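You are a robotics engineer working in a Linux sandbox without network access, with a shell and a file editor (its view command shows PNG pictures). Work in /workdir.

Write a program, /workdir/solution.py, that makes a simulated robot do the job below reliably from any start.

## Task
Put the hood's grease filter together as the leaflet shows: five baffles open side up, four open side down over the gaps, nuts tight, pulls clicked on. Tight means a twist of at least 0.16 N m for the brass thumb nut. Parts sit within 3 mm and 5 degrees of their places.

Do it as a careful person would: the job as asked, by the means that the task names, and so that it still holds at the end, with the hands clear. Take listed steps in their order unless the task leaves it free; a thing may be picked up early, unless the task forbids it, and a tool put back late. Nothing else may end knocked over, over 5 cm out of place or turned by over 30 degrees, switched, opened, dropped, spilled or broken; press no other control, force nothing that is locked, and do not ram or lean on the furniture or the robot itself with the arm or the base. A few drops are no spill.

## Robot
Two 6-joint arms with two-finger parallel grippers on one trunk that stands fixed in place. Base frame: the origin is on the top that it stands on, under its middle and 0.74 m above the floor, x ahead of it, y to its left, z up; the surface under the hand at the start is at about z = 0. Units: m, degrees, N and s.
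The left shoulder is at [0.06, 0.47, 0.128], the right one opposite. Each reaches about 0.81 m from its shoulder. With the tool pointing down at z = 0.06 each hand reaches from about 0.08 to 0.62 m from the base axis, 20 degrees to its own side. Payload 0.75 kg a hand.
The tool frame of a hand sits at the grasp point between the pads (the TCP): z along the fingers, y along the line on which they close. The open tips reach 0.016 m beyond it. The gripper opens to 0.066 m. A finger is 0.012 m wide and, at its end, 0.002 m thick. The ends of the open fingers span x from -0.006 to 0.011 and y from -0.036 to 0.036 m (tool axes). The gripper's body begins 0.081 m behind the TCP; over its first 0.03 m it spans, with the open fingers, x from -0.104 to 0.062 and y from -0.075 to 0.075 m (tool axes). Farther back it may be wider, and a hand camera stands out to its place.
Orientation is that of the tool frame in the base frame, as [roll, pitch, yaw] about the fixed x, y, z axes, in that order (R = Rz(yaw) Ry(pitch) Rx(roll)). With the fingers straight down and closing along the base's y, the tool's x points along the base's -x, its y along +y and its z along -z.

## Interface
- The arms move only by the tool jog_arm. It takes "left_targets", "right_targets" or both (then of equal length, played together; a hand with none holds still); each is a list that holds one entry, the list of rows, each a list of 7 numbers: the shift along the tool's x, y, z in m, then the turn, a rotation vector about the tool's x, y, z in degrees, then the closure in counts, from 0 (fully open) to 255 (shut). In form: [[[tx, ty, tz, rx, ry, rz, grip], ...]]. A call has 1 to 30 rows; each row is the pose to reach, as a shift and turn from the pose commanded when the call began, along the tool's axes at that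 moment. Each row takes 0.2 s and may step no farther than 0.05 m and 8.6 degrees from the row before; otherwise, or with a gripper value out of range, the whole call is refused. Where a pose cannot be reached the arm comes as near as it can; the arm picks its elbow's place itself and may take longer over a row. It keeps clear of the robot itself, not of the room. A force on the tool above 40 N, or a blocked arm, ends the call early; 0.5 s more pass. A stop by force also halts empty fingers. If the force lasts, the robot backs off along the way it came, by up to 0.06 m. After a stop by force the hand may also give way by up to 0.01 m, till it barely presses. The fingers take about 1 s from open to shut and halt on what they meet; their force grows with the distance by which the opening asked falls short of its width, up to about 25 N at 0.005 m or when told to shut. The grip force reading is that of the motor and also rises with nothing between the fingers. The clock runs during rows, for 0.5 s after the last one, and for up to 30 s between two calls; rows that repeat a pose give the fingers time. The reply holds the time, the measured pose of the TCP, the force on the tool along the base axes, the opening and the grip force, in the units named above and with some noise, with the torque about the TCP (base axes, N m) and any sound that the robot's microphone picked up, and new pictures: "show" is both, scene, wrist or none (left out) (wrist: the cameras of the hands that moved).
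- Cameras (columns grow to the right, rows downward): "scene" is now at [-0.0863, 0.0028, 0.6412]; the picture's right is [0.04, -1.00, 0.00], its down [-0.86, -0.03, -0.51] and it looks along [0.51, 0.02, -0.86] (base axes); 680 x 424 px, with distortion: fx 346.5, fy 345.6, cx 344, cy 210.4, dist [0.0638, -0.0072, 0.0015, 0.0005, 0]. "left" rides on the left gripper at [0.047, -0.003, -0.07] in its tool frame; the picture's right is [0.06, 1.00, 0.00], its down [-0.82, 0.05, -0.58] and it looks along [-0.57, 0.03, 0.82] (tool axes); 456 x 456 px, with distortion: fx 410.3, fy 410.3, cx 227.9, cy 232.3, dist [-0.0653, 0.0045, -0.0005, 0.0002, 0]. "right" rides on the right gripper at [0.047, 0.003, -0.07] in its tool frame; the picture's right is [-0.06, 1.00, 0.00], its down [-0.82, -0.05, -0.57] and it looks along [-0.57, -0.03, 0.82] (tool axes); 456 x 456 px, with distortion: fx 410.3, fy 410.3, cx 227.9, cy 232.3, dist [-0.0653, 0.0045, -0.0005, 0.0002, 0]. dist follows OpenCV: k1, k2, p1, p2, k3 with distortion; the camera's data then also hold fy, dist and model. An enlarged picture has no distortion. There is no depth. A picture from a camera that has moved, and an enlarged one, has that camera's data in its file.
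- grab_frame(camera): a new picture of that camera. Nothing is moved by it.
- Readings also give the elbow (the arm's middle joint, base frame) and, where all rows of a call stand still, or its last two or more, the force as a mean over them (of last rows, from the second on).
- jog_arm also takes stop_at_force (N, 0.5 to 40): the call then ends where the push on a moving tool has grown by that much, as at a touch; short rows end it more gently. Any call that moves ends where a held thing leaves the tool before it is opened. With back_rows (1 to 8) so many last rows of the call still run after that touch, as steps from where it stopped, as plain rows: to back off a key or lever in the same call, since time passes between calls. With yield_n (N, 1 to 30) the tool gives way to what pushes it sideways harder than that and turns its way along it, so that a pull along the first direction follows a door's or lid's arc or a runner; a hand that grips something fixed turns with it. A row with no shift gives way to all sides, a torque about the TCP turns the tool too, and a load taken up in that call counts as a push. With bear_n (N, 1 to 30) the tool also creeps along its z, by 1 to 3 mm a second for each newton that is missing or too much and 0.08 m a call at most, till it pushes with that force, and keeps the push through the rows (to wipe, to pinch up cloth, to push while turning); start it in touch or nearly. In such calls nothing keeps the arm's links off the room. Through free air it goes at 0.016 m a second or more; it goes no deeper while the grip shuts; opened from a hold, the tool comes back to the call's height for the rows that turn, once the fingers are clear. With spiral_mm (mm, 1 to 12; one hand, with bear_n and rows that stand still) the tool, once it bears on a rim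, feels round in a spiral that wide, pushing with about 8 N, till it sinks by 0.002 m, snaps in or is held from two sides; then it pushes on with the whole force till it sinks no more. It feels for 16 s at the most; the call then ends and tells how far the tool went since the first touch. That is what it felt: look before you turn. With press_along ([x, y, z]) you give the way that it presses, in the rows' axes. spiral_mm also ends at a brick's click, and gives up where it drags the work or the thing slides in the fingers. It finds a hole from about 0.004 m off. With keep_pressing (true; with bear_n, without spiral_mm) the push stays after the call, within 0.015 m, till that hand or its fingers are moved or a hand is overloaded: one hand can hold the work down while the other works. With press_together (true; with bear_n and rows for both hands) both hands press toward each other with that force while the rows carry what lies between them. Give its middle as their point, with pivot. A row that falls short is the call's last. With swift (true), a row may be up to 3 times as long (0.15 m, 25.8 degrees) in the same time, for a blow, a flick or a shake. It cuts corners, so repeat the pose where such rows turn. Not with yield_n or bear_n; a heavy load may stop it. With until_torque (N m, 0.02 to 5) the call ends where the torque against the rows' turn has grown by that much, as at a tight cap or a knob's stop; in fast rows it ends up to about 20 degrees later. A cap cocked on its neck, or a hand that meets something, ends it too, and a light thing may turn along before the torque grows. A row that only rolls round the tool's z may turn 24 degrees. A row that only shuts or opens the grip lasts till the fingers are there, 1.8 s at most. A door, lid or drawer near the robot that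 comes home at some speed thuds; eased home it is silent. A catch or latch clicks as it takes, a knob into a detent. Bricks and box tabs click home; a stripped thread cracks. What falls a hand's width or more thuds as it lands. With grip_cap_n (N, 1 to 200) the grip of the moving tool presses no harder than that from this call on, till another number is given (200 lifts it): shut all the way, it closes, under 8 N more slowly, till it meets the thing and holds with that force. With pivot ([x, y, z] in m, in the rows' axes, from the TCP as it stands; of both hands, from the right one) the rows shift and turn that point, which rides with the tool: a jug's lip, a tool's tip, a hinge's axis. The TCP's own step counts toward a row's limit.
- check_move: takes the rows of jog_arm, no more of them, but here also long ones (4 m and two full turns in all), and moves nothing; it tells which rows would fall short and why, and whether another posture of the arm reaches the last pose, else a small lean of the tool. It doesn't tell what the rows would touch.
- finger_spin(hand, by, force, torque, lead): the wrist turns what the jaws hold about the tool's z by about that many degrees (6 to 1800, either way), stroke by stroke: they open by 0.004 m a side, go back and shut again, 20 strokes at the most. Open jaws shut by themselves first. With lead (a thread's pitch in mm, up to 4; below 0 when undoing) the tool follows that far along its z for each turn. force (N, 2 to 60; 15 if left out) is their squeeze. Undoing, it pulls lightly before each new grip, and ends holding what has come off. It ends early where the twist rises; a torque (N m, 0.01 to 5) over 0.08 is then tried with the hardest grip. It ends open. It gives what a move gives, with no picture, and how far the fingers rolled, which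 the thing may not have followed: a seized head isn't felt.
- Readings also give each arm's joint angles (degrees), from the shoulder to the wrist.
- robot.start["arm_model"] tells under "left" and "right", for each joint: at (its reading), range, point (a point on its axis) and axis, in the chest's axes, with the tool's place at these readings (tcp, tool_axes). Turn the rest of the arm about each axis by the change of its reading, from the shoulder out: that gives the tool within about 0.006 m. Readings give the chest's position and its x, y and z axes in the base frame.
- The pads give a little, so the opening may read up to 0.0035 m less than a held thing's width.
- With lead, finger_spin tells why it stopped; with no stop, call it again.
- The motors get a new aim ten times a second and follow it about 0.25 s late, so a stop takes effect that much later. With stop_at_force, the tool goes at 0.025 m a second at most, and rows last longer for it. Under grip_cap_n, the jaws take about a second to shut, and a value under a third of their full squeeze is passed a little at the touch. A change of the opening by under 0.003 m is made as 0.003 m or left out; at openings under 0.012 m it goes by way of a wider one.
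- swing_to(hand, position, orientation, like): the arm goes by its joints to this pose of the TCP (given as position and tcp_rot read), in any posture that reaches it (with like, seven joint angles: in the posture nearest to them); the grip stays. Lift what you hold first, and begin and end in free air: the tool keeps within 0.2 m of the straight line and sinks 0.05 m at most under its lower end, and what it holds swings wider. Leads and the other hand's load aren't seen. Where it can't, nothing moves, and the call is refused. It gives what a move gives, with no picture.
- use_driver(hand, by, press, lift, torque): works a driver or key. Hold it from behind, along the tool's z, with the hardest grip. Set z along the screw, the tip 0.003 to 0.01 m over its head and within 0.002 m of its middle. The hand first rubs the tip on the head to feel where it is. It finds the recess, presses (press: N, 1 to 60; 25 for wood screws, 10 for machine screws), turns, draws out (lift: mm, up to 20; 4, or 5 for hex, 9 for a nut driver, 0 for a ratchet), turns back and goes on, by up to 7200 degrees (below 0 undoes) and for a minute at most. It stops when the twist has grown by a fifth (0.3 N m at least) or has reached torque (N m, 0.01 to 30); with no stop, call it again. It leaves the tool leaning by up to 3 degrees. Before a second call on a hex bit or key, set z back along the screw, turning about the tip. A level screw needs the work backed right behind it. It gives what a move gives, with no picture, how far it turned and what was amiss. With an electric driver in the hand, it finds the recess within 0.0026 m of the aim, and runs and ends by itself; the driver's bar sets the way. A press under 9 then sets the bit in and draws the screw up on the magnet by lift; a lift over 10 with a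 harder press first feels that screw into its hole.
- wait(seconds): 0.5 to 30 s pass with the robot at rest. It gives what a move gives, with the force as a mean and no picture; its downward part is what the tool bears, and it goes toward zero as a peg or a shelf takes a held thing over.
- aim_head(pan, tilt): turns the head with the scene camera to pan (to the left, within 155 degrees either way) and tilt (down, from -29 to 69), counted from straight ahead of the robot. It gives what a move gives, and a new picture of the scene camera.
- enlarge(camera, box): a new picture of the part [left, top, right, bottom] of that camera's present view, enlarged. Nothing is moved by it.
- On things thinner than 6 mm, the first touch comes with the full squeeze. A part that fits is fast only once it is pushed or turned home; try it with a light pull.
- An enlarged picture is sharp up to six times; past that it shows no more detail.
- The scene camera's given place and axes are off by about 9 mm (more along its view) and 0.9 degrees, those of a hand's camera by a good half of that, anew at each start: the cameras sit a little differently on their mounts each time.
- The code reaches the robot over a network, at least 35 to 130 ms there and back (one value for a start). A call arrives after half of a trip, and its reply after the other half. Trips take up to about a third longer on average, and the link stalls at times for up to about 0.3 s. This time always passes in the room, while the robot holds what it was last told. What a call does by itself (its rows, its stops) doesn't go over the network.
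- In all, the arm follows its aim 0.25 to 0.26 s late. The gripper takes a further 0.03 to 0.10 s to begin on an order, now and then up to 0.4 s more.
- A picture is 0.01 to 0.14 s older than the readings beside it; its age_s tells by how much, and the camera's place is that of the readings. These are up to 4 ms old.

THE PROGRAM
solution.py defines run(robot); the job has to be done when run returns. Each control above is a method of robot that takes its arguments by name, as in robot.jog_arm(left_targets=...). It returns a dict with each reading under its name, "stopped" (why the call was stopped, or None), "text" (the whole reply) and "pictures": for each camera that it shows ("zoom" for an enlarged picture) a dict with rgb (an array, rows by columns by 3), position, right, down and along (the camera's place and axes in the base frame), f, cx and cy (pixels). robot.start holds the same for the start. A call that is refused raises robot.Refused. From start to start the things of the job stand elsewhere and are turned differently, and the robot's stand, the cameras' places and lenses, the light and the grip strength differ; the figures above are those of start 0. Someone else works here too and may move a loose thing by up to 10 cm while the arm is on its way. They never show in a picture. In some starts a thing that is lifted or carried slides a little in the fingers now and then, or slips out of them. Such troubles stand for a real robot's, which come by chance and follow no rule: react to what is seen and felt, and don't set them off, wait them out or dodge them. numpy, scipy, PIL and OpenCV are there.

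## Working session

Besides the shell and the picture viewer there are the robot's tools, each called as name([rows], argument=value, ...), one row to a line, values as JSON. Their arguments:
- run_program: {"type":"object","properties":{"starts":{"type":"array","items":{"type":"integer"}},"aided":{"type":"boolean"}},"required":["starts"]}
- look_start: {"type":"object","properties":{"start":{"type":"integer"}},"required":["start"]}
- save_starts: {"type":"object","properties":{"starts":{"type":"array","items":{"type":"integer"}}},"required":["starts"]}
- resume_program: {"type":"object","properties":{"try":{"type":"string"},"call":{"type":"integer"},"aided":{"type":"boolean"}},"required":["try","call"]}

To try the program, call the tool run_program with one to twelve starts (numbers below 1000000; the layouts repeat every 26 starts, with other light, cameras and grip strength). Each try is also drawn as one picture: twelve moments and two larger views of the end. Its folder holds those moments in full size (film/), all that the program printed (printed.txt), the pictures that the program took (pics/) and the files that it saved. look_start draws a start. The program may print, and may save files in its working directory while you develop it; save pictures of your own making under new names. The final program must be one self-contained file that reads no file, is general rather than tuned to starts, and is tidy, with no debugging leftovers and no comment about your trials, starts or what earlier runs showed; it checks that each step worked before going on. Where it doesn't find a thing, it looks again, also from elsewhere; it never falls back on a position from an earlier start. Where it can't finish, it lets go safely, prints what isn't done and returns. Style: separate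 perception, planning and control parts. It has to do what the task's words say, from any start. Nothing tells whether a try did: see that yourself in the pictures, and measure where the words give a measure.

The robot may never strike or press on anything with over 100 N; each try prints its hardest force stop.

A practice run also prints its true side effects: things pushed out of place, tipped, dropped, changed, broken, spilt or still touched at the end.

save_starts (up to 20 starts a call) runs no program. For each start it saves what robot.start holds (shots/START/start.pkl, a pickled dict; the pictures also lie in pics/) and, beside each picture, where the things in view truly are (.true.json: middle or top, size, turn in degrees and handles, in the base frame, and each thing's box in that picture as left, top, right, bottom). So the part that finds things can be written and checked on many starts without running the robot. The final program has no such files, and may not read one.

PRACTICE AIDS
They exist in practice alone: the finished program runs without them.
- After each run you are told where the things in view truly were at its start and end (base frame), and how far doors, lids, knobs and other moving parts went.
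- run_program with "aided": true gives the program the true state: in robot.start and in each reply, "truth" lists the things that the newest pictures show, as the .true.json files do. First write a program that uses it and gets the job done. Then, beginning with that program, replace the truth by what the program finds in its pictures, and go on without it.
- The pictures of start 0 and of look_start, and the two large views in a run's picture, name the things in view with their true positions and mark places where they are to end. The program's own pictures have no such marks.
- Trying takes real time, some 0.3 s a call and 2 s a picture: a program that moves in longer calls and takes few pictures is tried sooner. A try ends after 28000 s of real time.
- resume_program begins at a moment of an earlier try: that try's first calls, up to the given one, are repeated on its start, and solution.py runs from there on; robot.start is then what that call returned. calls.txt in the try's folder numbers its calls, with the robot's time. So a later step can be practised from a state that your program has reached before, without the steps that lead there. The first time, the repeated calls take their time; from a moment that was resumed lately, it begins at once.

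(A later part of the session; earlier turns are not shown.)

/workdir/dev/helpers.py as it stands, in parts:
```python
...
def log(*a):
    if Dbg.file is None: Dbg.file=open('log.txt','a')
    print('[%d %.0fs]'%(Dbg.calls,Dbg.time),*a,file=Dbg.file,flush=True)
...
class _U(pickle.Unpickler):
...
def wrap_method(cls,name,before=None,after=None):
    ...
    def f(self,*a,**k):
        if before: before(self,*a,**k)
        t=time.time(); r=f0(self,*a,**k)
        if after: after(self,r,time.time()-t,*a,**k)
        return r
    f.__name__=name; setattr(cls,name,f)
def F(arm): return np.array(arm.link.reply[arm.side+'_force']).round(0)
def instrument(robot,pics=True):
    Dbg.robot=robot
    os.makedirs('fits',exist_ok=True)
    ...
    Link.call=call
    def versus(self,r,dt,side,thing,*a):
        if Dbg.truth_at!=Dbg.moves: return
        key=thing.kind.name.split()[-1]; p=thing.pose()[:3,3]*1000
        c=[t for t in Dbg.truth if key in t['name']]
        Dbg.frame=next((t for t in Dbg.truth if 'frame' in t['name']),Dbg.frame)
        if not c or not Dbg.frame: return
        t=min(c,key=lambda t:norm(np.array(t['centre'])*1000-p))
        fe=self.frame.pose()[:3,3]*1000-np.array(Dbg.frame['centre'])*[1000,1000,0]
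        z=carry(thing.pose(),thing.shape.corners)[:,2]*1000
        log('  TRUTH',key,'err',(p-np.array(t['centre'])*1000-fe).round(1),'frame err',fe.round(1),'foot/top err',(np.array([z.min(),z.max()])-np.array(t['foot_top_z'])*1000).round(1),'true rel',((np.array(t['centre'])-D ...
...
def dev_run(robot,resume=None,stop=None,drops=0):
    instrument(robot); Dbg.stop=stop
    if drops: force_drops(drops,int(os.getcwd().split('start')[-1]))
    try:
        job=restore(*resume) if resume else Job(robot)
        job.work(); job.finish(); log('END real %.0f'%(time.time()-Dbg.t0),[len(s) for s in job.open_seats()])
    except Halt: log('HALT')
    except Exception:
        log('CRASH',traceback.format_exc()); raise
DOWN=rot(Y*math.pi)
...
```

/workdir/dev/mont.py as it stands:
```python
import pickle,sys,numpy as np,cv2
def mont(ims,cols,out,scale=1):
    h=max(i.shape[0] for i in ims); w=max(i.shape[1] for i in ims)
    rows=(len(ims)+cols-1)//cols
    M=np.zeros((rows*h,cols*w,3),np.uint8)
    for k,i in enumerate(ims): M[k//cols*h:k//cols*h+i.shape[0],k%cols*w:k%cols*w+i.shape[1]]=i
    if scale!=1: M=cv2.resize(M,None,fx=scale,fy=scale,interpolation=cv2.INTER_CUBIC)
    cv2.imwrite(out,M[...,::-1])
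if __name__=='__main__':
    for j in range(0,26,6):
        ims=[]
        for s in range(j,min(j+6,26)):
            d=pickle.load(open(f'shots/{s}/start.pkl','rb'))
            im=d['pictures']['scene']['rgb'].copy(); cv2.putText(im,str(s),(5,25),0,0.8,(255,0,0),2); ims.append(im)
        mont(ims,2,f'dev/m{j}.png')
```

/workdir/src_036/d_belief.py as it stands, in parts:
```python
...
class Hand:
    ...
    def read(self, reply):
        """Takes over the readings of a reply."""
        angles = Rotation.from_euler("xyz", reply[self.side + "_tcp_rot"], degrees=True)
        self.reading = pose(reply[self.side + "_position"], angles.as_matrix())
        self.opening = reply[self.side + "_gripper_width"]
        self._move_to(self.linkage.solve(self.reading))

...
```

run_program(starts=[142,155,131,134,137,139,141,143,151,153], aided=true)

```text
start 142: the program crashed; ended at 198 s after 123 calls; force stops 0; side effects: baffle is still touched; picture: runs/036_start142/film.png
truly, at the start (base frame, m): filter frame middle [0.37, 0.07, 0.025], turned -90.0 degrees; filter baffle middle [0.33, 0.511, 0.016], turned 90.0 degrees; filter baffle middle [0.33, 0.453, 0.016], turned 90.0 degrees; filter baffle middle [0.33, 0.395, 0.016], turned -90.0 degrees; filter baffle middle [0.33, 0.337, 0.016], turned 90.0 degrees; filter baffle middle [0.33, 0.279, 0.016], turned -90.0 degrees; filter baffle middle [0.33, -0.129, 0.016], turned 90.0 degrees; filter baffle middle [0.33, -0.185, 0.016], turned -90.0 degrees; filter baffle middle [0.33, -0.241, 0.016], turned 90.0 degrees; filter baffle middle [0.33, -0.297, 0.016], turned 90.0 degrees; blue clamp bar middle [0.493, 0.395, 0.021], turned -90.0 degrees; blue clamp bar middle [0.493,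 -0.255, 0.021], turned -90.0 degrees; black pull middle [0.396, -0.349, 0.023], turned 90.0 degrees; black pull middle [0.266, -0.469, 0.014], turned -161.0 degrees; brass thumb nut middle [0.306, -0.511, 0.007], turned -143.0 degrees; brass thumb nut middle [0.156, -0.368, 0.007], turned -98.0 degrees
truly, at the end (base frame, m): filter frame middle [0.329, 0.056, 0.025], turned -89.0 degrees; filter baffle middle [0.33, 0.511, 0.016], turned 90.0 degrees; filter baffle middle [0.33, 0.453, 0.016], turned 90.0 degrees; filter baffle middle [0.33, 0.395, 0.016], turned -90.0 degrees; filter baffle middle [0.33, 0.337, 0.016], turned 90.0 degrees; filter baffle middle [0.33, 0.056, 0.026], turned -89.0 degrees; filter baffle middle [0.33, -0.129, 0.016], turned 90.0 degrees; filter baffle middle [0.33, -0.185, 0.016], turned -90.0 degrees; filter baffle middle [0.33, -0.241, 0.016], turned 90.0 degrees; filter baffle middle [0.33, -0.297, 0.016], turned 90.0 degrees; blue clamp bar middle [0.493, 0.395, 0.021], turned -90.0 degrees; blue clamp bar middle [0.493, -0.255, 0.021], turned -90.0 degrees; black pull middle [0.396, -0.349, 0.023], turned 90.0 degrees; black pull middle [0.266, -0.469, 0.014], turned -161.0 degrees; brass thumb nut middle [0.306, -0.511, 0.007], turned -143.0 degrees; brass thumb nut middle [0.156, -0.368, 0.007], turned -98.0 degrees
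Trying again: the left arm stopped: the held thing left the tool (forced).
Traceback (most recent call last):
  File "solution.py", line 2, in run
    def run(robot): dev_run(robot,stop=lambda job:Dbg.n>=24 or Dbg.time>2300,drops=0.3)
                    ~~~~~~~^^^^^^^^^^^^^^^^^^^^^^^^^^^^^^^^^^^^^^^^^^^^^^^^^^^^^^^^^^^^
  File "/workdir/dev/helpers.py", line 146, in dev_run
    job.work(); job.finish(); log('END real %.0f'%(time.time()-Dbg.t0),[len(s) for s in job.open_seats()])
    ~~~~~~~~^^
  File "/workdir/src/j_job.py", line 44, in work
    self.advance()
    ~~~~~~~~~~~~^^
  File "/workdir/dev/helpers.py", line 47, in f
    t=time.time(); r=f0(self,*a,**k)
                     ~~^^^^^^^^^^^^^
  File "/workdir/src/j_job.py", line 119, in advance
    self.carry_on(side, self.bench.held(side), self.seat)
    ~~~~~~~~~~~~~^^^^^^^^^^^^^^^^^^^^^^^^^^^^^^^^^^^^^^^^
  File "/workdir/src/j_job.py", line 152, in carry_on
    self.skills.lay_in(side, thing, seat, plan)
    ~~~~~~~~~~~~~~~~~~^^^^^^^^^^^^^^^^^^^^^^^^^
  File "/workdir/src/i_skills.py", line 255, in lay_in
    if sinks_to(seat.entry - dip, 3.5 * MM) and sinks_to(-1.5 * MM, allowed):
       ~~~~~~~~^^^^^^^^^^^^^^^^^^^^^^^^^^^^
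  File "/workdir/src/i_skills.py", line 233, in sinks_to
    self.watch(side, thing, bearing=True)
    ~~~~~~~~~~^^^^^^^^^^^^^^^^^^^^^^^^^^^
  File "/workdir/dev/helpers.py", line 48, in f
    if after: after(self,r,time.time()-t,*a,**k)
              ~~~~~^^^^^^^^^^^^^^^^^^^^^^^^^^^^^
TypeError: instrument.<locals>.versus() got an unexpected keyword argument 'bearing'

start 155: the program crashed; ended at 167 s after 105 calls; force stops 0; side effects: baffle is still touched; picture: runs/036_start155/film.png
truly, at the start (base frame, m): filter frame middle [0.386, 0.059, 0.025], turned -90.0 degrees; filter baffle middle [0.33, 0.511, 0.016], turned 90.0 degrees; filter baffle middle [0.33, 0.453, 0.016], turned 90.0 degrees; filter baffle middle [0.33, 0.395, 0.016], turned -90.0 degrees; filter baffle middle [0.33, 0.337, 0.016], turned 90.0 degrees; filter baffle middle [0.33, 0.279, 0.016], turned -90.0 degrees; filter baffle middle [0.33, -0.129, 0.016], turned 90.0 degrees; filter baffle middle [0.33, -0.185, 0.016], turned -90.0 degrees; filter baffle middle [0.33, -0.241, 0.016], turned 90.0 degrees; filter baffle middle [0.33, -0.297, 0.016], turned 90.0 degrees; blue clamp bar middle [0.493, 0.395, 0.021], turned -90.0 degrees; blue clamp bar middle [0.493, -0.255, 0.021], turned -90.0 degrees; black pull middle [0.396, -0.349, 0.023], turned 90.0 degrees; black pull middle [0.598, -0.261, 0.014], turned -133.0 degrees; brass thumb nut middle [0.354, -0.465, 0.007], turned -34.0 degrees; brass thumb nut middle [0.101, -0.108, 0.007], turned 72.0 degrees
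truly, at the end (base frame, m): filter frame middle [0.356, 0.047, 0.025], turned -89.0 degrees; filter baffle middle [0.33, 0.511, 0.016], turned 90.0 degrees; filter baffle middle [0.33, 0.453, 0.016], turned 90.0 degrees; filter baffle middle [0.359, -0.003, 0.035], turned -89.0 degrees; filter baffle middle [0.33, 0.337, 0.016], turned 90.0 degrees; filter baffle middle [0.33, 0.279, 0.016], turned -90.0 degrees; filter baffle middle [0.33, -0.129, 0.016], turned 90.0 degrees; filter baffle middle [0.33, -0.185, 0.016], turned -90.0 degrees; filter baffle middle [0.33, -0.241, 0.016], turned 90.0 degrees; filter baffle middle [0.33, -0.297, 0.016], turned 90.0 degrees; blue clamp bar middle [0.493, 0.395, 0.021], turned -90.0 degrees; blue clamp bar middle [0.493, -0.255, 0.021], turned -90.0 degrees; black pull middle [0.396, -0.349, 0.023], turned 90.0 degrees; black pull middle [0.598, -0.261, 0.014], turned -133.0 degrees; brass thumb nut middle [0.354, -0.465, 0.007], turned -34.0 degrees; brass thumb nut middle [0.101, -0.108, 0.007], turned 72.0 degrees
Traceback (most recent call last):
  File "solution.py", line 2, in run
    def run(robot): dev_run(robot,stop=lambda job:Dbg.n>=24 or Dbg.time>2300,drops=0.3)
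                    ~~~~~~~^^^^^^^^^^^^^^^^^^^^^^^^^^^^^^^^^^^^^^^^^^^^^^^^^^^^^^^^^^^^
  File "/workdir/dev/helpers.py", line 146, in dev_run
    job.work(); job.finish(); log('END real %.0f'%(time.time()-Dbg.t0),[len(s) for s in job.open_seats()])
    ~~~~~~~~^^
  File "/workdir/src/j_job.py", line 44, in work
    self.advance()
    ~~~~~~~~~~~~^^
  File "/workdir/dev/helpers.py", line 47, in f
    t=time.time(); r=f0(self,*a,**k)
                     ~~^^^^^^^^^^^^^
  File "/workdir/src/j_job.py", line 119, in advance
    self.carry_on(side, self.bench.held(side), self.seat)
    ~~~~~~~~~~~~~^^^^^^^^^^^^^^^^^^^^^^^^^^^^^^^^^^^^^^^^
  File "/workdir/src/j_job.py", line 152, in carry_on
    self.skills.lay_in(side, thing, seat, plan)
    ~~~~~~~~~~~~~~~~~~^^^^^^^^^^^^^^^^^^^^^^^^^
  File "/workdir/src/i_skills.py", line 255, in lay_in
    if sinks_to(seat.entry - dip, 3.5 * MM) and sinks_to(-1.5 * MM, allowed):
       ~~~~~~~~^^^^^^^^^^^^^^^^^^^^^^^^^^^^
  File "/workdir/src/i_skills.py", line 233, in sinks_to
    self.watch(side, thing, bearing=True)
    ~~~~~~~~~~^^^^^^^^^^^^^^^^^^^^^^^^^^^
  File "/workdir/dev/helpers.py", line 48, in f
    if after: after(self,r,time.time()-t,*a,**k)
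              ~~~~~^^^^^^^^^^^^^^^^^^^^^^^^^^^^^
TypeError: instrument.<locals>.versus() got an unexpected keyword argument 'bearing'

start 131: the program crashed; ended at 205 s after 128 calls; force stops 0; side effects: baffle is still touched; picture: runs/036_start131/film.png
truly, at the start (base frame, m): filter frame middle [0.37, -0.13, 0.025], turned -90.0 degrees; filter baffle middle [0.33, 0.311, 0.016], turned 90.0 degrees; filter baffle middle [0.33, 0.253, 0.016], turned 90.0 degrees; filter baffle middle [0.33, 0.195, 0.016], turned -90.0 degrees; filter baffle middle [0.33, 0.137, 0.016], turned 90.0 degrees; filter baffle middle [0.33, 0.079, 0.016], turned -90.0 degrees; filter baffle middle [0.33, -0.329, 0.016], turned 90.0 degrees; filter baffle middle [0.33, -0.385, 0.016], turned -90.0 degrees; filter baffle middle [0.33, -0.441, 0.016], turned 90.0 degrees; filter baffle middle [0.33, -0.497, 0.016], turned 90.0 degrees; blue clamp bar middle [0.493, 0.195, 0.021], turned -90.0 degrees; blue clamp bar middle [0.493, -0.455, 0.021], turned -90.0 degrees; black pull middle [0.396, -0.549, 0.023], turned 90.0 degrees; black pull middle [0.288, -0.654, 0.014], turned 52.0 degrees; brass thumb nut middle [0.209, -0.563, 0.011], turned 142.0 degrees; brass thumb nut middle [0.133, -0.308, 0.007], turned -162.0 degrees
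truly, at the end (base frame, m): filter frame middle [0.333, -0.149, 0.025], turned -90.0 degrees; filter baffle middle [0.33, 0.311, 0.016], turned 90.0 degrees; filter baffle middle [0.33, 0.253, 0.016], turned 90.0 degrees; filter baffle middle [0.33, 0.195, 0.016], turned -90.0 degrees; filter baffle middle [0.33, 0.137, 0.016], turned 90.0 degrees; filter baffle middle [0.33, 0.079, 0.016], turned -90.0 degrees; filter baffle middle [0.33, -0.329, 0.016], turned 90.0 degrees; filter baffle middle [0.333, -0.197, 0.027], turned -90.0 degrees; filter baffle middle [0.33, -0.441, 0.016], turned 90.0 degrees; filter baffle middle [0.33, -0.497, 0.016], turned 90.0 degrees; blue clamp bar middle [0.493, 0.195, 0.021], turned -90.0 degrees; blue clamp bar middle [0.493, -0.455, 0.021], turned -90.0 degrees; black pull middle [0.396, -0.549, 0.023], turned 90.0 degrees; black pull middle [0.288, -0.654, 0.014], turned 52.0 degrees; brass thumb nut middle [0.102, -0.624, 0.007], turned 151.0 degrees; brass thumb nut middle [0.209, -0.563, 0.011], turned 142.0 degrees
Trying again: the right arm stopped: stopped in row 6 (right hand): the held thing left the tool; the commanded pose is now the measured one.
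Trying again: the baffle isn't where it was.
Traceback (most recent call last):
  File "solution.py", line 2, in run
    def run(robot): dev_run(robot,stop=lambda job:Dbg.n>=24 or Dbg.time>2300,drops=0.3)
                    ~~~~~~~^^^^^^^^^^^^^^^^^^^^^^^^^^^^^^^^^^^^^^^^^^^^^^^^^^^^^^^^^^^^
  File "/workdir/dev/helpers.py", line 146, in dev_run
    job.work(); job.finish(); log('END real %.0f'%(time.time()-Dbg.t0),[len(s) for s in job.open_seats()])
    ~~~~~~~~^^
  File "/workdir/src/j_job.py", line 44, in work
    self.advance()
    ~~~~~~~~~~~~^^
  File "/workdir/dev/helpers.py", line 47, in f
    t=time.time(); r=f0(self,*a,**k)
                     ~~^^^^^^^^^^^^^
  File "/workdir/src/j_job.py", line 119, in advance
    self.carry_on(side, self.bench.held(side), self.seat)
    ~~~~~~~~~~~~~^^^^^^^^^^^^^^^^^^^^^^^^^^^^^^^^^^^^^^^^
  File "/workdir/src/j_job.py", line 152, in carry_on
    self.skills.lay_in(side, thing, seat, plan)
    ~~~~~~~~~~~~~~~~~~^^^^^^^^^^^^^^^^^^^^^^^^^
  File "/workdir/src/i_skills.py", line 255, in lay_in
    if sinks_to(seat.entry - dip, 3.5 * MM) and sinks_to(-1.5 * MM, allowed):
       ~~~~~~~~^^^^^^^^^^^^^^^^^^^^^^^^^^^^
  File "/workdir/src/i_skills.py", line 233, in sinks_to
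    self.watch(side, thing, bearing=True)
    ~~~~~~~~~~^^^^^^^^^^^^^^^^^^^^^^^^^^^
  File "/workdir/dev/helpers.py", line 48, in f
    if after: after(self,r,time.time()-t,*a,**k)
              ~~~~~^^^^^^^^^^^^^^^^^^^^^^^^^^^^^
TypeError: instrument.<locals>.versus() got an unexpected keyword argument 'bearing'

start 134: the program crashed; ended at 143 s after 86 calls; force stops 0; side effects: baffle is still touched; baffle does not stay where it was left; picture: runs/036_start134/film.png
truly, at the start (base frame, m): filter frame middle [0.33, -0.036, 0.025], turned -88.0 degrees; filter baffle middle [0.28, 0.411, 0.016], turned 90.0 degrees; filter baffle middle [0.28, 0.353, 0.016], turned 90.0 degrees; filter baffle middle [0.28, 0.295, 0.016], turned -90.0 degrees; filter baffle middle [0.28, 0.237, 0.016], turned 90.0 degrees; filter baffle middle [0.28, 0.179, 0.016], turned -90.0 degrees; filter baffle middle [0.28, -0.229, 0.016], turned 90.0 degrees; filter baffle middle [0.28, -0.285, 0.016], turned -90.0 degrees; filter baffle middle [0.28, -0.341, 0.016], turned 90.0 degrees; filter baffle middle [0.28, -0.397, 0.016], turned 90.0 degrees; blue clamp bar middle [0.443, 0.295, 0.021], turned -90.0 degrees; blue clamp bar middle [0.443, -0.355, 0.021], turned -90.0 degrees; black pull middle [0.346, -0.449, 0.023], turned 90.0 degrees; black pull middle [0.518, -0.315, 0.014], turned 8.0 degrees; brass thumb nut middle [0.24, -0.57, 0.007], turned -103.0 degrees; brass thumb nut middle [0.384, -0.6, 0.007], turned 169.0 degrees
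truly, at the end (base frame, m): filter frame middle [0.33, -0.036, 0.025], turned -88.0 degrees; filter baffle middle [0.28, 0.411, 0.016], turned 90.0 degrees; filter baffle middle [0.28, 0.353, 0.016], turned 90.0 degrees; filter baffle middle [0.28, 0.295, 0.016], turned -90.0 degrees; filter baffle middle [0.28, 0.237, 0.016], turned 90.0 degrees; filter baffle middle [0.328, 0.011, 0.027], turned -88.0 degrees; filter baffle middle [0.28, -0.229, 0.016], turned 90.0 degrees; filter baffle middle [0.28, -0.285, 0.016], turned -90.0 degrees; filter baffle middle [0.28, -0.341, 0.016], turned 90.0 degrees; filter baffle middle [0.28, -0.397, 0.016], turned 90.0 degrees; blue clamp bar middle [0.443, 0.295, 0.021], turned -90.0 degrees; blue clamp bar middle [0.443, -0.355, 0.021], turned -90.0 degrees; black pull middle [0.346, -0.449, 0.023], turned 90.0 degrees; black pull middle [0.518, -0.315, 0.014], turned 8.0 degrees; brass thumb nut middle [0.24, -0.57, 0.007], turned -103.0 degrees; brass thumb nut middle [0.384, -0.6, 0.007], turned 169.0 degrees
Traceback (most recent call last):
  File "solution.py", line 2, in run
    def run(robot): dev_run(robot,stop=lambda job:Dbg.n>=24 or Dbg.time>2300,drops=0.3)
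                    ~~~~~~~^^^^^^^^^^^^^^^^^^^^^^^^^^^^^^^^^^^^^^^^^^^^^^^^^^^^^^^^^^^^
  File "/workdir/dev/helpers.py", line 146, in dev_run
    job.work(); job.finish(); log('END real %.0f'%(time.time()-Dbg.t0),[len(s) for s in job.open_seats()])
    ~~~~~~~~^^
  File "/workdir/src/j_job.py", line 44, in work
    self.advance()
    ~~~~~~~~~~~~^^
  File "/workdir/dev/helpers.py", line 47, in f
    t=time.time(); r=f0(self,*a,**k)
                     ~~^^^^^^^^^^^^^
  File "/workdir/src/j_job.py", line 119, in advance
    self.carry_on(side, self.bench.held(side), self.seat)
    ~~~~~~~~~~~~~^^^^^^^^^^^^^^^^^^^^^^^^^^^^^^^^^^^^^^^^
  File "/workdir/src/j_job.py", line 152, in carry_on
    self.skills.lay_in(side, thing, seat, plan)
    ~~~~~~~~~~~~~~~~~~^^^^^^^^^^^^^^^^^^^^^^^^^
  File "/workdir/src/i_skills.py", line 255, in lay_in
    if sinks_to(seat.entry - dip, 3.5 * MM) and sinks_to(-1.5 * MM, allowed):
       ~~~~~~~~^^^^^^^^^^^^^^^^^^^^^^^^^^^^
  File "/workdir/src/i_skills.py", line 233, in sinks_to
    self.watch(side, thing, bearing=True)
    ~~~~~~~~~~^^^^^^^^^^^^^^^^^^^^^^^^^^^
  File "/workdir/dev/helpers.py", line 48, in f
    if after: after(self,r,time.time()-t,*a,**k)
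              ~~~~~^^^^^^^^^^^^^^^^^^^^^^^^^^^^^
TypeError: instrument.<locals>.versus() got an unexpected keyword argument 'bearing'

start 137: the program crashed; ended at 150 s after 93 calls; force stops 0; side effects: baffle is still touched; picture: runs/036_start137/film.png
truly, at the start (base frame, m): filter frame middle [0.37, 0.02, 0.025], turned -90.0 degrees; filter baffle middle [0.33, 0.461, 0.016], turned 90.0 degrees; filter baffle middle [0.33, 0.403, 0.016], turned 90.0 degrees; filter baffle middle [0.33, 0.345, 0.016], turned -90.0 degrees; filter baffle middle [0.33, 0.287, 0.016], turned 90.0 degrees; filter baffle middle [0.33, 0.229, 0.016], turned -90.0 degrees; filter baffle middle [0.33, -0.179, 0.016], turned 90.0 degrees; filter baffle middle [0.33, -0.235, 0.016], turned -90.0 degrees; filter baffle middle [0.33, -0.291, 0.016], turned 90.0 degrees; filter baffle middle [0.33, -0.347, 0.016], turned 90.0 degrees; blue clamp bar middle [0.493, 0.345, 0.021], turned -90.0 degrees; blue clamp bar middle [0.493, -0.305, 0.021], turned -90.0 degrees; black pull middle [0.396, -0.399, 0.023], turned 90.0 degrees; black pull middle [0.504, -0.501, 0.014], turned -176.0 degrees; brass thumb nut middle [0.342, -0.452, 0.016], turned -50.0 degrees; brass thumb nut middle [0.31, -0.532, 0.007], turned -86.0 degrees
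truly, at the end (base frame, m): filter frame middle [0.355, 0.009, 0.025], turned -90.0 degrees; filter baffle middle [0.33, 0.461, 0.016], turned 90.0 degrees; filter baffle middle [0.33, 0.403, 0.016], turned 90.0 degrees; filter baffle middle [0.355, 0.008, 0.028], turned -90.0 degrees; filter baffle middle [0.33, 0.287, 0.016], turned 90.0 degrees; filter baffle middle [0.33, 0.229, 0.016], turned -90.0 degrees; filter baffle middle [0.33, -0.179, 0.016], turned 90.0 degrees; filter baffle middle [0.33, -0.235, 0.016], turned -90.0 degrees; filter baffle middle [0.33, -0.291, 0.016], turned 90.0 degrees; filter baffle middle [0.33, -0.347, 0.016], turned 90.0 degrees; blue clamp bar middle [0.493, 0.345, 0.021], turned -90.0 degrees; blue clamp bar middle [0.493, -0.305, 0.021], turned -90.0 degrees; black pull middle [0.396, -0.399, 0.023], turned 90.0 degrees; black pull middle [0.504, -0.501, 0.014], turned -176.0 degrees; brass thumb nut middle [0.342, -0.452, 0.016], turned -50.0 degrees; brass thumb nut middle [0.31, -0.532, 0.007], turned -86.0 degrees
Traceback (most recent call last):
  File "solution.py", line 2, in run
    def run(robot): dev_run(robot,stop=lambda job:Dbg.n>=24 or Dbg.time>2300,drops=0.3)
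                    ~~~~~~~^^^^^^^^^^^^^^^^^^^^^^^^^^^^^^^^^^^^^^^^^^^^^^^^^^^^^^^^^^^^
  File "/workdir/dev/helpers.py", line 146, in dev_run
    job.work(); job.finish(); log('END real %.0f'%(time.time()-Dbg.t0),[len(s) for s in job.open_seats()])
    ~~~~~~~~^^
  File "/workdir/src/j_job.py", line 44, in work
    self.advance()
    ~~~~~~~~~~~~^^
  File "/workdir/dev/helpers.py", line 47, in f
    t=time.time(); r=f0(self,*a,**k)
                     ~~^^^^^^^^^^^^^
  File "/workdir/src/j_job.py", line 119, in advance
    self.carry_on(side, self.bench.held(side), self.seat)
    ~~~~~~~~~~~~~^^^^^^^^^^^^^^^^^^^^^^^^^^^^^^^^^^^^^^^^
  File "/workdir/src/j_job.py", line 152, in carry_on
    self.skills.lay_in(side, thing, seat, plan)
    ~~~~~~~~~~~~~~~~~~^^^^^^^^^^^^^^^^^^^^^^^^^
  File "/workdir/src/i_skills.py", line 255, in lay_in
    if sinks_to(seat.entry - dip, 3.5 * MM) and sinks_to(-1.5 * MM, allowed):
       ~~~~~~~~^^^^^^^^^^^^^^^^^^^^^^^^^^^^
  File "/workdir/src/i_skills.py", line 233, in sinks_to
    self.watch(side, thing, bearing=True)
    ~~~~~~~~~~^^^^^^^^^^^^^^^^^^^^^^^^^^^
  File "/workdir/dev/helpers.py", line 48, in f
    if after: after(self,r,time.time()-t,*a,**k)
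              ~~~~~^^^^^^^^^^^^^^^^^^^^^^^^^^^^^
TypeError: instrument.<locals>.versus() got an unexpected keyword argument 'bearing'

start 139: the program crashed; ended at 148 s after 99 calls; force stops 0; side effects: baffle is still touched; picture: runs/036_start139/film.png
truly, at the start (base frame, m): filter frame middle [0.37, -0.13, 0.025], turned -90.0 degrees; filter baffle middle [0.33, 0.311, 0.016], turned 90.0 degrees; filter baffle middle [0.33, 0.253, 0.016], turned 90.0 degrees; filter baffle middle [0.388, 0.438, 0.007], turned -74.0 degrees; filter baffle middle [0.33, 0.137, 0.016], turned 90.0 degrees; filter baffle middle [0.33, 0.079, 0.016], turned -90.0 degrees; filter baffle middle [0.33, -0.329, 0.016], turned 90.0 degrees; filter baffle middle [0.33, -0.385, 0.016], turned -90.0 degrees; filter baffle middle [0.33, -0.441, 0.016], turned 90.0 degrees; filter baffle middle [0.33, -0.497, 0.016], turned 90.0 degrees; blue clamp bar middle [0.493, 0.195, 0.021], turned -90.0 degrees; blue clamp bar middle [0.493, -0.455, 0.021], turned -90.0 degrees; black pull middle [0.396, -0.549, 0.023], turned 90.0 degrees; black pull middle [0.583, -0.656, 0.014], turned 51.0 degrees; brass thumb nut middle [0.068, -0.316, 0.007], turned -50.0 degrees; brass thumb nut middle [0.393, -0.651, 0.007], turned -87.0 degrees
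truly, at the end (base frame, m): filter frame middle [0.333, -0.147, 0.025], turned -90.0 degrees; filter baffle middle [0.33, 0.311, 0.016], turned 90.0 degrees; filter baffle middle [0.33, 0.253, 0.016], turned 90.0 degrees; filter baffle middle [0.33, 0.137, 0.016], turned 90.0 degrees; filter baffle middle [0.33, 0.079, 0.016], turned -90.0 degrees; filter baffle middle [0.33, -0.329, 0.016], turned 90.0 degrees; filter baffle middle [0.333, -0.243, 0.026], turned -90.0 degrees; filter baffle middle [0.33, -0.441, 0.016], turned 90.0 degrees; filter baffle middle [0.33, -0.497, 0.016], turned 90.0 degrees; blue clamp bar middle [0.493, 0.195, 0.021], turned -90.0 degrees; blue clamp bar middle [0.493, -0.455, 0.021], turned -90.0 degrees; black pull middle [0.396, -0.549, 0.023], turned 90.0 degrees; brass thumb nut middle [0.068, -0.316, 0.007], turned -50.0 degrees; brass thumb nut middle [0.393, -0.651, 0.007], turned -87.0 degrees; brass thumb nut middle [0.393, -0.599, 0.016], turned 111.0 degrees; nut board middle [0.37, -0.455, 0.009], turned -90.0 degrees
Traceback (most recent call last):
  File "solution.py", line 2, in run
    def run(robot): dev_run(robot,stop=lambda job:Dbg.n>=24 or Dbg.time>2300,drops=0.3)
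                    ~~~~~~~^^^^^^^^^^^^^^^^^^^^^^^^^^^^^^^^^^^^^^^^^^^^^^^^^^^^^^^^^^^^
  File "/workdir/dev/helpers.py", line 146, in dev_run
    job.work(); job.finish(); log('END real %.0f'%(time.time()-Dbg.t0),[len(s) for s in job.open_seats()])
    ~~~~~~~~^^
  File "/workdir/src/j_job.py", line 44, in work
    self.advance()
    ~~~~~~~~~~~~^^
  File "/workdir/dev/helpers.py", line 47, in f
    t=time.time(); r=f0(self,*a,**k)
                     ~~^^^^^^^^^^^^^
  File "/workdir/src/j_job.py", line 119, in advance
    self.carry_on(side, self.bench.held(side), self.seat)
    ~~~~~~~~~~~~~^^^^^^^^^^^^^^^^^^^^^^^^^^^^^^^^^^^^^^^^
  File "/workdir/src/j_job.py", line 152, in carry_on
    self.skills.lay_in(side, thing, seat, plan)
    ~~~~~~~~~~~~~~~~~~^^^^^^^^^^^^^^^^^^^^^^^^^
  File "/workdir/src/i_skills.py", line 255, in lay_in
    if sinks_to(seat.entry - dip, 3.5 * MM) and sinks_to(-1.5 * MM, allowed):
       ~~~~~~~~^^^^^^^^^^^^^^^^^^^^^^^^^^^^
  File "/workdir/src/i_skills.py", line 233, in sinks_to
    self.watch(side, thing, bearing=True)
    ~~~~~~~~~~^^^^^^^^^^^^^^^^^^^^^^^^^^^
  File "/workdir/dev/helpers.py", line 48, in f
    if after: after(self,r,time.time()-t,*a,**k)
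              ~~~~~^^^^^^^^^^^^^^^^^^^^^^^^^^^^^
TypeError: instrument.<locals>.versus() got an unexpected keyword argument 'bearing'

start 141: the program crashed; ended at 164 s after 99 calls; force stops 0; side effects: baffle is still touched; baffle does not stay where it was left; picture: runs/036_start141/film.png
truly, at the start (base frame, m): filter frame middle [0.37, 0.07, 0.025], turned -90.0 degrees; filter baffle middle [0.33, 0.511, 0.016], turned 90.0 degrees; filter baffle middle [0.33, 0.453, 0.016], turned 90.0 degrees; filter baffle middle [0.33, 0.395, 0.016], turned -90.0 degrees; filter baffle middle [0.33, 0.337, 0.016], turned 90.0 degrees; filter baffle middle [0.33, 0.279, 0.016], turned -90.0 degrees; filter baffle middle [0.33, -0.129, 0.016], turned 90.0 degrees; filter baffle middle [0.29, -0.178, 0.016], turned 92.0 degrees; filter baffle middle [0.33, -0.241, 0.016], turned 90.0 degrees; filter baffle middle [0.33, -0.297, 0.016], turned 90.0 degrees; blue clamp bar middle [0.493, 0.395, 0.021], turned -90.0 degrees; blue clamp bar middle [0.493, -0.255, 0.021], turned -90.0 degrees; black pull middle [0.396, -0.349, 0.023], turned 90.0 degrees; black pull middle [0.377, -0.452, 0.014], turned -122.0 degrees; brass thumb nut middle [0.626, -0.342, 0.007], turned 49.0 degrees; brass thumb nut middle [0.166, -0.347, 0.007], turned -5.0 degrees
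truly, at the end (base frame, m): filter frame middle [0.335, 0.051, 0.025], turned -90.0 degrees; filter baffle middle [0.33, 0.511, 0.016], turned 90.0 degrees; filter baffle middle [0.33, 0.453, 0.016], turned 90.0 degrees; filter baffle middle [0.336, 0.05, 0.027], turned -90.0 degrees; filter baffle middle [0.33, 0.337, 0.016], turned 90.0 degrees; filter baffle middle [0.33, 0.279, 0.016], turned -90.0 degrees; filter baffle middle [0.33, -0.129, 0.016], turned 90.0 degrees; filter baffle middle [0.29, -0.178, 0.016], turned 92.0 degrees; filter baffle middle [0.33, -0.241, 0.016], turned 90.0 degrees; filter baffle middle [0.33, -0.297, 0.016], turned 90.0 degrees; blue clamp bar middle [0.493, 0.395, 0.021], turned -90.0 degrees; blue clamp bar middle [0.493, -0.255, 0.021], turned -90.0 degrees; black pull middle [0.396, -0.349, 0.023], turned 90.0 degrees; black pull middle [0.377, -0.452, 0.014], turned -122.0 degrees; brass thumb nut middle [0.626, -0.342, 0.007], turned 49.0 degrees; brass thumb nut middle [0.166, -0.347, 0.007], turned -5.0 degrees
Traceback (most recent call last):
  File "solution.py", line 2, in run
    def run(robot): dev_run(robot,stop=lambda job:Dbg.n>=24 or Dbg.time>2300,drops=0.3)
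                    ~~~~~~~^^^^^^^^^^^^^^^^^^^^^^^^^^^^^^^^^^^^^^^^^^^^^^^^^^^^^^^^^^^^
  File "/workdir/dev/helpers.py", line 146, in dev_run
    job.work(); job.finish(); log('END real %.0f'%(time.time()-Dbg.t0),[len(s) for s in job.open_seats()])
    ~~~~~~~~^^
  File "/workdir/src/j_job.py", line 44, in work
    self.advance()
    ~~~~~~~~~~~~^^
  File "/workdir/dev/helpers.py", line 47, in f
    t=time.time(); r=f0(self,*a,**k)
                     ~~^^^^^^^^^^^^^
  File "/workdir/src/j_job.py", line 119, in advance
    self.carry_on(side, self.bench.held(side), self.seat)
    ~~~~~~~~~~~~~^^^^^^^^^^^^^^^^^^^^^^^^^^^^^^^^^^^^^^^^
  File "/workdir/src/j_job.py", line 152, in carry_on
    self.skills.lay_in(side, thing, seat, plan)
    ~~~~~~~~~~~~~~~~~~^^^^^^^^^^^^^^^^^^^^^^^^^
  File "/workdir/src/i_skills.py", line 255, in lay_in
    if sinks_to(seat.entry - dip, 3.5 * MM) and sinks_to(-1.5 * MM, allowed):
       ~~~~~~~~^^^^^^^^^^^^^^^^^^^^^^^^^^^^
  File "/workdir/src/i_skills.py", line 233, in sinks_to
    self.watch(side, thing, bearing=True)
    ~~~~~~~~~~^^^^^^^^^^^^^^^^^^^^^^^^^^^
  File "/workdir/dev/helpers.py", line 48, in f
    if after: after(self,r,time.time()-t,*a,**k)
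              ~~~~~^^^^^^^^^^^^^^^^^^^^^^^^^^^^^
TypeError: instrument.<locals>.versus() got an unexpected keyword argument 'bearing'

start 143: the program crashed; ended at 154 s after 96 calls; force stops 0; side effects: baffle is still touched; picture: runs/036_start143/film.png
truly, at the start (base frame, m): filter frame middle [0.373, -0.018, 0.025], turned -91.0 degrees; filter baffle middle [0.33, 0.411, 0.016], turned 90.0 degrees; filter baffle middle [0.33, 0.353, 0.016], turned 90.0 degrees; filter baffle middle [0.33, 0.295, 0.016], turned -90.0 degrees; filter baffle middle [0.33, 0.237, 0.016], turned 90.0 degrees; filter baffle middle [0.33, 0.179, 0.016], turned -90.0 degrees; filter baffle middle [0.33, -0.229, 0.016], turned 90.0 degrees; filter baffle middle [0.33, -0.285, 0.016], turned -90.0 degrees; filter baffle middle [0.33, -0.341, 0.016], turned 90.0 degrees; filter baffle middle [0.33, -0.397, 0.016], turned 90.0 degrees; blue clamp bar middle [0.493, 0.295, 0.021], turned -90.0 degrees; blue clamp bar middle [0.493, -0.355, 0.021], turned -90.0 degrees; black pull middle [0.396, -0.449, 0.023], turned 90.0 degrees; black pull middle [0.393, -0.49, 0.023], turned -87.0 degrees; brass thumb nut middle [0.201, -0.544, 0.007], turned -176.0 degrees; brass thumb nut middle [0.064, -0.292, 0.007], turned -1.0 degrees
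truly, at the end (base frame, m): filter frame middle [0.348, -0.002, 0.025], turned -90.0 degrees; filter baffle middle [0.33, 0.411, 0.016], turned 90.0 degrees; filter baffle middle [0.33, 0.353, 0.016], turned 90.0 degrees; filter baffle middle [0.349, -0.002, 0.027], turned -90.0 degrees; filter baffle middle [0.33, 0.237, 0.016], turned 90.0 degrees; filter baffle middle [0.33, 0.179, 0.016], turned -90.0 degrees; filter baffle middle [0.33, -0.229, 0.016], turned 90.0 degrees; filter baffle middle [0.33, -0.285, 0.016], turned -90.0 degrees; filter baffle middle [0.33, -0.341, 0.016], turned 90.0 degrees; filter baffle middle [0.33, -0.397, 0.016], turned 90.0 degrees; blue clamp bar middle [0.493, 0.295, 0.021], turned -90.0 degrees; blue clamp bar middle [0.493, -0.355, 0.021], turned -90.0 degrees; black pull middle [0.396, -0.449, 0.023], turned 90.0 degrees; black pull middle [0.393, -0.49, 0.023], turned -87.0 degrees; brass thumb nut middle [0.201, -0.544, 0.007], turned -176.0 degrees; brass thumb nut middle [0.064, -0.292, 0.007], turned -1.0 degrees
Traceback (most recent call last):
  File "solution.py", line 2, in run
    def run(robot): dev_run(robot,stop=lambda job:Dbg.n>=24 or Dbg.time>2300,drops=0.3)
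                    ~~~~~~~^^^^^^^^^^^^^^^^^^^^^^^^^^^^^^^^^^^^^^^^^^^^^^^^^^^^^^^^^^^^
  File "/workdir/dev/helpers.py", line 146, in dev_run
    job.work(); job.finish(); log('END real %.0f'%(time.time()-Dbg.t0),[len(s) for s in job.open_seats()])
    ~~~~~~~~^^
  File "/workdir/src/j_job.py", line 44, in work
    self.advance()
    ~~~~~~~~~~~~^^
  File "/workdir/dev/helpers.py", line 47, in f
    t=time.time(); r=f0(self,*a,**k)
                     ~~^^^^^^^^^^^^^
  File "/workdir/src/j_job.py", line 119, in advance
    self.carry_on(side, self.bench.held(side), self.seat)
    ~~~~~~~~~~~~~^^^^^^^^^^^^^^^^^^^^^^^^^^^^^^^^^^^^^^^^
  File "/workdir/src/j_job.py", line 152, in carry_on
    self.skills.lay_in(side, thing, seat, plan)
    ~~~~~~~~~~~~~~~~~~^^^^^^^^^^^^^^^^^^^^^^^^^
  File "/workdir/src/i_skills.py", line 255, in lay_in
    if sinks_to(seat.entry - dip, 3.5 * MM) and sinks_to(-1.5 * MM, allowed):
       ~~~~~~~~^^^^^^^^^^^^^^^^^^^^^^^^^^^^
  File "/workdir/src/i_skills.py", line 233, in sinks_to
    self.watch(side, thing, bearing=True)
    ~~~~~~~~~~^^^^^^^^^^^^^^^^^^^^^^^^^^^
  File "/workdir/dev/helpers.py", line 48, in f
    if after: after(self,r,time.time()-t,*a,**k)
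              ~~~~~^^^^^^^^^^^^^^^^^^^^^^^^^^^^^
TypeError: instrument.<locals>.versus() got an unexpected keyword argument 'bearing'

start 151: the program crashed; ended at 173 s after 103 calls; force stops 0; side effects: baffle is still touched; picture: runs/036_start151/film.png
truly, at the start (base frame, m): filter frame middle [0.371, 0.078, 0.025], turned -90.0 degrees; filter baffle middle [0.33, 0.511, 0.016], turned 90.0 degrees; filter baffle middle [0.33, 0.453, 0.016], turned 90.0 degrees; filter baffle middle [0.33, 0.395, 0.016], turned -90.0 degrees; filter baffle middle [0.33, 0.337, 0.016], turned 90.0 degrees; filter baffle middle [0.585, 0.416, 0.007], turned -172.0 degrees; filter baffle middle [0.325, -0.115, 0.016], turned 90.0 degrees; filter baffle middle [0.325, -0.171, 0.016], turned -90.0 degrees; filter baffle middle [0.325, -0.227, 0.016], turned 90.0 degrees; filter baffle middle [0.325, -0.283, 0.016], turned 90.0 degrees; blue clamp bar middle [0.493, 0.395, 0.021], turned -90.0 degrees; blue clamp bar middle [0.488, -0.241, 0.021], turned -90.0 degrees; black pull middle [0.391, -0.335, 0.023], turned 90.0 degrees; black pull middle [0.212, -0.434, 0.014], turned 166.0 degrees; brass thumb nut middle [0.248, -0.449, 0.007], turned -87.0 degrees; brass thumb nut middle [0.261, -0.508, 0.007], turned 34.0 degrees
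truly, at the end (base frame, m): filter frame middle [0.331, 0.064, 0.025], turned -89.0 degrees; filter baffle middle [0.33, 0.511, 0.016], turned 90.0 degrees; filter baffle middle [0.33, 0.453, 0.016], turned 90.0 degrees; filter baffle middle [0.331, 0.064, 0.027], turned -89.0 degrees; filter baffle middle [0.33, 0.337, 0.016], turned 90.0 degrees; filter baffle middle [0.585, 0.416, 0.007], turned -172.0 degrees; filter baffle middle [0.325, -0.115, 0.016], turned 90.0 degrees; filter baffle middle [0.325, -0.171, 0.016], turned -90.0 degrees; filter baffle middle [0.325, -0.227, 0.016], turned 90.0 degrees; filter baffle middle [0.325, -0.283, 0.016], turned 90.0 degrees; blue clamp bar middle [0.493, 0.395, 0.021], turned -90.0 degrees; blue clamp bar middle [0.488, -0.241, 0.021], turned -90.0 degrees; black pull middle [0.391, -0.335, 0.023], turned 90.0 degrees; black pull middle [0.212, -0.434, 0.014], turned 166.0 degrees; brass thumb nut middle [0.248, -0.449, 0.007], turned -87.0 degrees; brass thumb nut middle [0.261, -0.508, 0.007], turned 34.0 degrees
Traceback (most recent call last):
  File "solution.py", line 2, in run
    def run(robot): dev_run(robot,stop=lambda job:Dbg.n>=24 or Dbg.time>2300,drops=0.3)
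                    ~~~~~~~^^^^^^^^^^^^^^^^^^^^^^^^^^^^^^^^^^^^^^^^^^^^^^^^^^^^^^^^^^^^
  File "/workdir/dev/helpers.py", line 146, in dev_run
    job.work(); job.finish(); log('END real %.0f'%(time.time()-Dbg.t0),[len(s) for s in job.open_seats()])
    ~~~~~~~~^^
  File "/workdir/src/j_job.py", line 44, in work
    self.advance()
    ~~~~~~~~~~~~^^
  File "/workdir/dev/helpers.py", line 47, in f
    t=time.time(); r=f0(self,*a,**k)
                     ~~^^^^^^^^^^^^^
  File "/workdir/src/j_job.py", line 119, in advance
    self.carry_on(side, self.bench.held(side), self.seat)
    ~~~~~~~~~~~~~^^^^^^^^^^^^^^^^^^^^^^^^^^^^^^^^^^^^^^^^
  File "/workdir/src/j_job.py", line 152, in carry_on
    self.skills.lay_in(side, thing, seat, plan)
    ~~~~~~~~~~~~~~~~~~^^^^^^^^^^^^^^^^^^^^^^^^^
  File "/workdir/src/i_skills.py", line 255, in lay_in
    if sinks_to(seat.entry - dip, 3.5 * MM) and sinks_to(-1.5 * MM, allowed):
       ~~~~~~~~^^^^^^^^^^^^^^^^^^^^^^^^^^^^
  File "/workdir/src/i_skills.py", line 233, in sinks_to
    self.watch(side, thing, bearing=True)
    ~~~~~~~~~~^^^^^^^^^^^^^^^^^^^^^^^^^^^
  File "/workdir/dev/helpers.py", line 48, in f
    if after: after(self,r,time.time()-t,*a,**k)
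              ~~~~~^^^^^^^^^^^^^^^^^^^^^^^^^^^^^
TypeError: instrument.<locals>.versus() got an unexpected keyword argument 'bearing'

start 153: the program crashed; ended at 134 s after 80 calls; force stops 0; side effects: baffle is still touched; picture: runs/036_start153/film.png
truly, at the start (base frame, m): filter frame middle [0.325, 0.007, 0.025], turned -89.0 degrees; filter baffle middle [0.28, 0.461, 0.016], turned 90.0 degrees; filter baffle middle [0.28, 0.403, 0.016], turned 90.0 degrees; filter baffle middle [0.28, 0.345, 0.016], turned -90.0 degrees; filter baffle middle [0.28, 0.287, 0.016], turned 90.0 degrees; filter baffle middle [0.28, 0.229, 0.016], turned -90.0 degrees; filter baffle middle [0.28, -0.179, 0.016], turned 90.0 degrees; filter baffle middle [0.28, -0.235, 0.016], turned -90.0 degrees; filter baffle middle [0.28, -0.291, 0.016], turned 90.0 degrees; filter baffle middle [0.28, -0.347, 0.016], turned 90.0 degrees; blue clamp bar middle [0.443, 0.345, 0.021], turned -90.0 degrees; blue clamp bar middle [0.443, -0.305, 0.021], turned -90.0 degrees; black pull middle [0.346, -0.399, 0.023], turned 90.0 degrees; black pull middle [0.516, -0.357, 0.014], turned -55.0 degrees; brass thumb nut middle [0.357, -0.551, 0.007], turned -165.0 degrees; brass thumb nut middle [0.468, -0.558, 0.007], turned -97.0 degrees
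truly, at the end (base frame, m): filter frame middle [0.325, 0.007, 0.025], turned -89.0 degrees; filter baffle middle [0.28, 0.461, 0.016], turned 90.0 degrees; filter baffle middle [0.28, 0.403, 0.016], turned 90.0 degrees; filter baffle middle [0.327, 0.007, 0.03], turned -89.0 degrees; filter baffle middle [0.28, 0.287, 0.016], turned 90.0 degrees; filter baffle middle [0.28, 0.229, 0.016], turned -90.0 degrees; filter baffle middle [0.28, -0.179, 0.016], turned 90.0 degrees; filter baffle middle [0.28, -0.235, 0.016], turned -90.0 degrees; filter baffle middle [0.28, -0.291, 0.016], turned 90.0 degrees; filter baffle middle [0.28, -0.347, 0.016], turned 90.0 degrees; blue clamp bar middle [0.443, 0.345, 0.021], turned -90.0 degrees; blue clamp bar middle [0.443, -0.305, 0.021], turned -90.0 degrees; black pull middle [0.346, -0.399, 0.023], turned 90.0 degrees; black pull middle [0.516, -0.357, 0.014], turned -55.0 degrees; brass thumb nut middle [0.357, -0.551, 0.007], turned -165.0 degrees; brass thumb nut middle [0.468, -0.558, 0.007], turned -97.0 degrees
Traceback (most recent call last):
  File "solution.py", line 2, in run
    def run(robot): dev_run(robot,stop=lambda job:Dbg.n>=24 or Dbg.time>2300,drops=0.3)
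                    ~~~~~~~^^^^^^^^^^^^^^^^^^^^^^^^^^^^^^^^^^^^^^^^^^^^^^^^^^^^^^^^^^^^
  File "/workdir/dev/helpers.py", line 146, in dev_run
    job.work(); job.finish(); log('END real %.0f'%(time.time()-Dbg.t0),[len(s) for s in job.open_seats()])
    ~~~~~~~~^^
  File "/workdir/src/j_job.py", line 44, in work
    self.advance()
    ~~~~~~~~~~~~^^
  File "/workdir/dev/helpers.py", line 47, in f
    t=time.time(); r=f0(self,*a,**k)
                     ~~^^^^^^^^^^^^^
  File "/workdir/src/j_job.py", line 119, in advance
    self.carry_on(side, self.bench.held(side), self.seat)
    ~~~~~~~~~~~~~^^^^^^^^^^^^^^^^^^^^^^^^^^^^^^^^^^^^^^^^
  File "/workdir/src/j_job.py", line 152, in carry_on
    self.skills.lay_in(side, thing, seat, plan)
    ~~~~~~~~~~~~~~~~~~^^^^^^^^^^^^^^^^^^^^^^^^^
  File "/workdir/src/i_skills.py", line 255, in lay_in
    if sinks_to(seat.entry - dip, 3.5 * MM) and sinks_to(-1.5 * MM, allowed):
       ~~~~~~~~^^^^^^^^^^^^^^^^^^^^^^^^^^^^
  File "/workdir/src/i_skills.py", line 233, in sinks_to
    self.watch(side, thing, bearing=True)
    ~~~~~~~~~~^^^^^^^^^^^^^^^^^^^^^^^^^^^
  File "/workdir/dev/helpers.py", line 48, in f
    if after: after(self,r,time.time()-t,*a,**k)
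              ~~~~~^^^^^^^^^^^^^^^^^^^^^^^^^^^^^
TypeError: instrument.<locals>.versus() got an unexpected keyword argument 'bearing'
```

```bash
cd /workdir; python3 - <<'E'
p='dev/helpers.py'; s=open(p).read()
s=s.replace("def versus(self,r,dt,side,thing,*a):","def versus(self,r,dt,side,thing,*a,**k):")
s=s.replace("""        if before: before(self,*a,**k)
        t=time.time(); r=f0(self,*a,**k)
        if after: after(self,r,time.time()-t,*a,**k)
""","""        try:
            if before: before(self,*a,**k)
        except Exception as e: log('HOOKERR',name,repr(e))
        t=time.time(); r=f0(self,*a,**k)
        try:
            if after: after(self,r,time.time()-t,*a,**k)
        except Exception as e: log('HOOKERR',name,repr(e))
""")
s=s.replace("log('CRASH',traceback.format_exc()); raise","log('CRASH',traceback.format_exc()); print('CRASH',sys.exc_info()[1])")
open(p,'w').write(s)
E
grep -c "thing" runs/036_*/log.txt; grep -h MISSING runs/036_*/log.txt; grep -n "SETBACK\|PICK\|FORCED" runs/036_start131/log.txt runs/036_start142/log.txt | cut -c1-200
```

```text
runs/036_start131/log.txt:26
runs/036_start134/log.txt:23
runs/036_start137/log.txt:23
runs/036_start139/log.txt:23
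runs/036_start141/log.txt:23
runs/036_start142/log.txt:24
runs/036_start143/log.txt:23
runs/036_start151/log.txt:23
runs/036_start153/log.txt:23
runs/036_start155/log.txt:23
[61 64s]   thing thumb nut MISSING
[68 101s]   thing thumb nut MISSING
runs/036_start131/log.txt:102:[73 114s] PICK lower baffle play 14 [ 0. 48.] right (330 -388 16.0 yaw -0.3 tilt 0.0) grip [ 4.  0. 13. -0. -0. -0.] 4.6s
runs/036_start131/log.txt:114:[80 128s] SETBACK the right arm stopped: stopped in row 6 (right hand): the held thing left the tool; the commanded pose is now the measured one
runs/036_start131/log.txt:147:[96 134s] PICK lower baffle play 14 [  0. -48.] right (329 76 18.0 yaw 179.9 tilt 1.0) grip [19.   1.5 12.9 -7.  -0.  -0. ] 1.7s
runs/036_start131/log.txt:150:[99 161s] SETBACK the baffle isn't where it was
runs/036_start131/log.txt:176:[111 171s] PICK lower baffle play 14 [  0. -48.] right (330 -384 16.0 yaw -0.2 tilt 0.0) grip [19. -0. 13.  0. -0. -0.] 1.9s
runs/036_start142/log.txt:104:[80 135s] PICK lower baffle play 14 [ 0. 48.] left (332 395 16.0 yaw -0.1 tilt 0.0) grip [ 4.  0. 13.  0. -0.  0.] 2.0s
runs/036_start142/log.txt:114:[86 146s] FORCED DROP lift 4 of 6
runs/036_start142/log.txt:115:[88 150s] SETBACK the left arm stopped: the held thing left the tool (forced)
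runs/036_start142/log.txt:150:[107 158s] PICK lower baffle play 14 [0. 0.] left (330 280 16.0 yaw 0.0 tilt 0.0) grip [ 4.  0. 13. -0. -0.  0.] 2.0s
```

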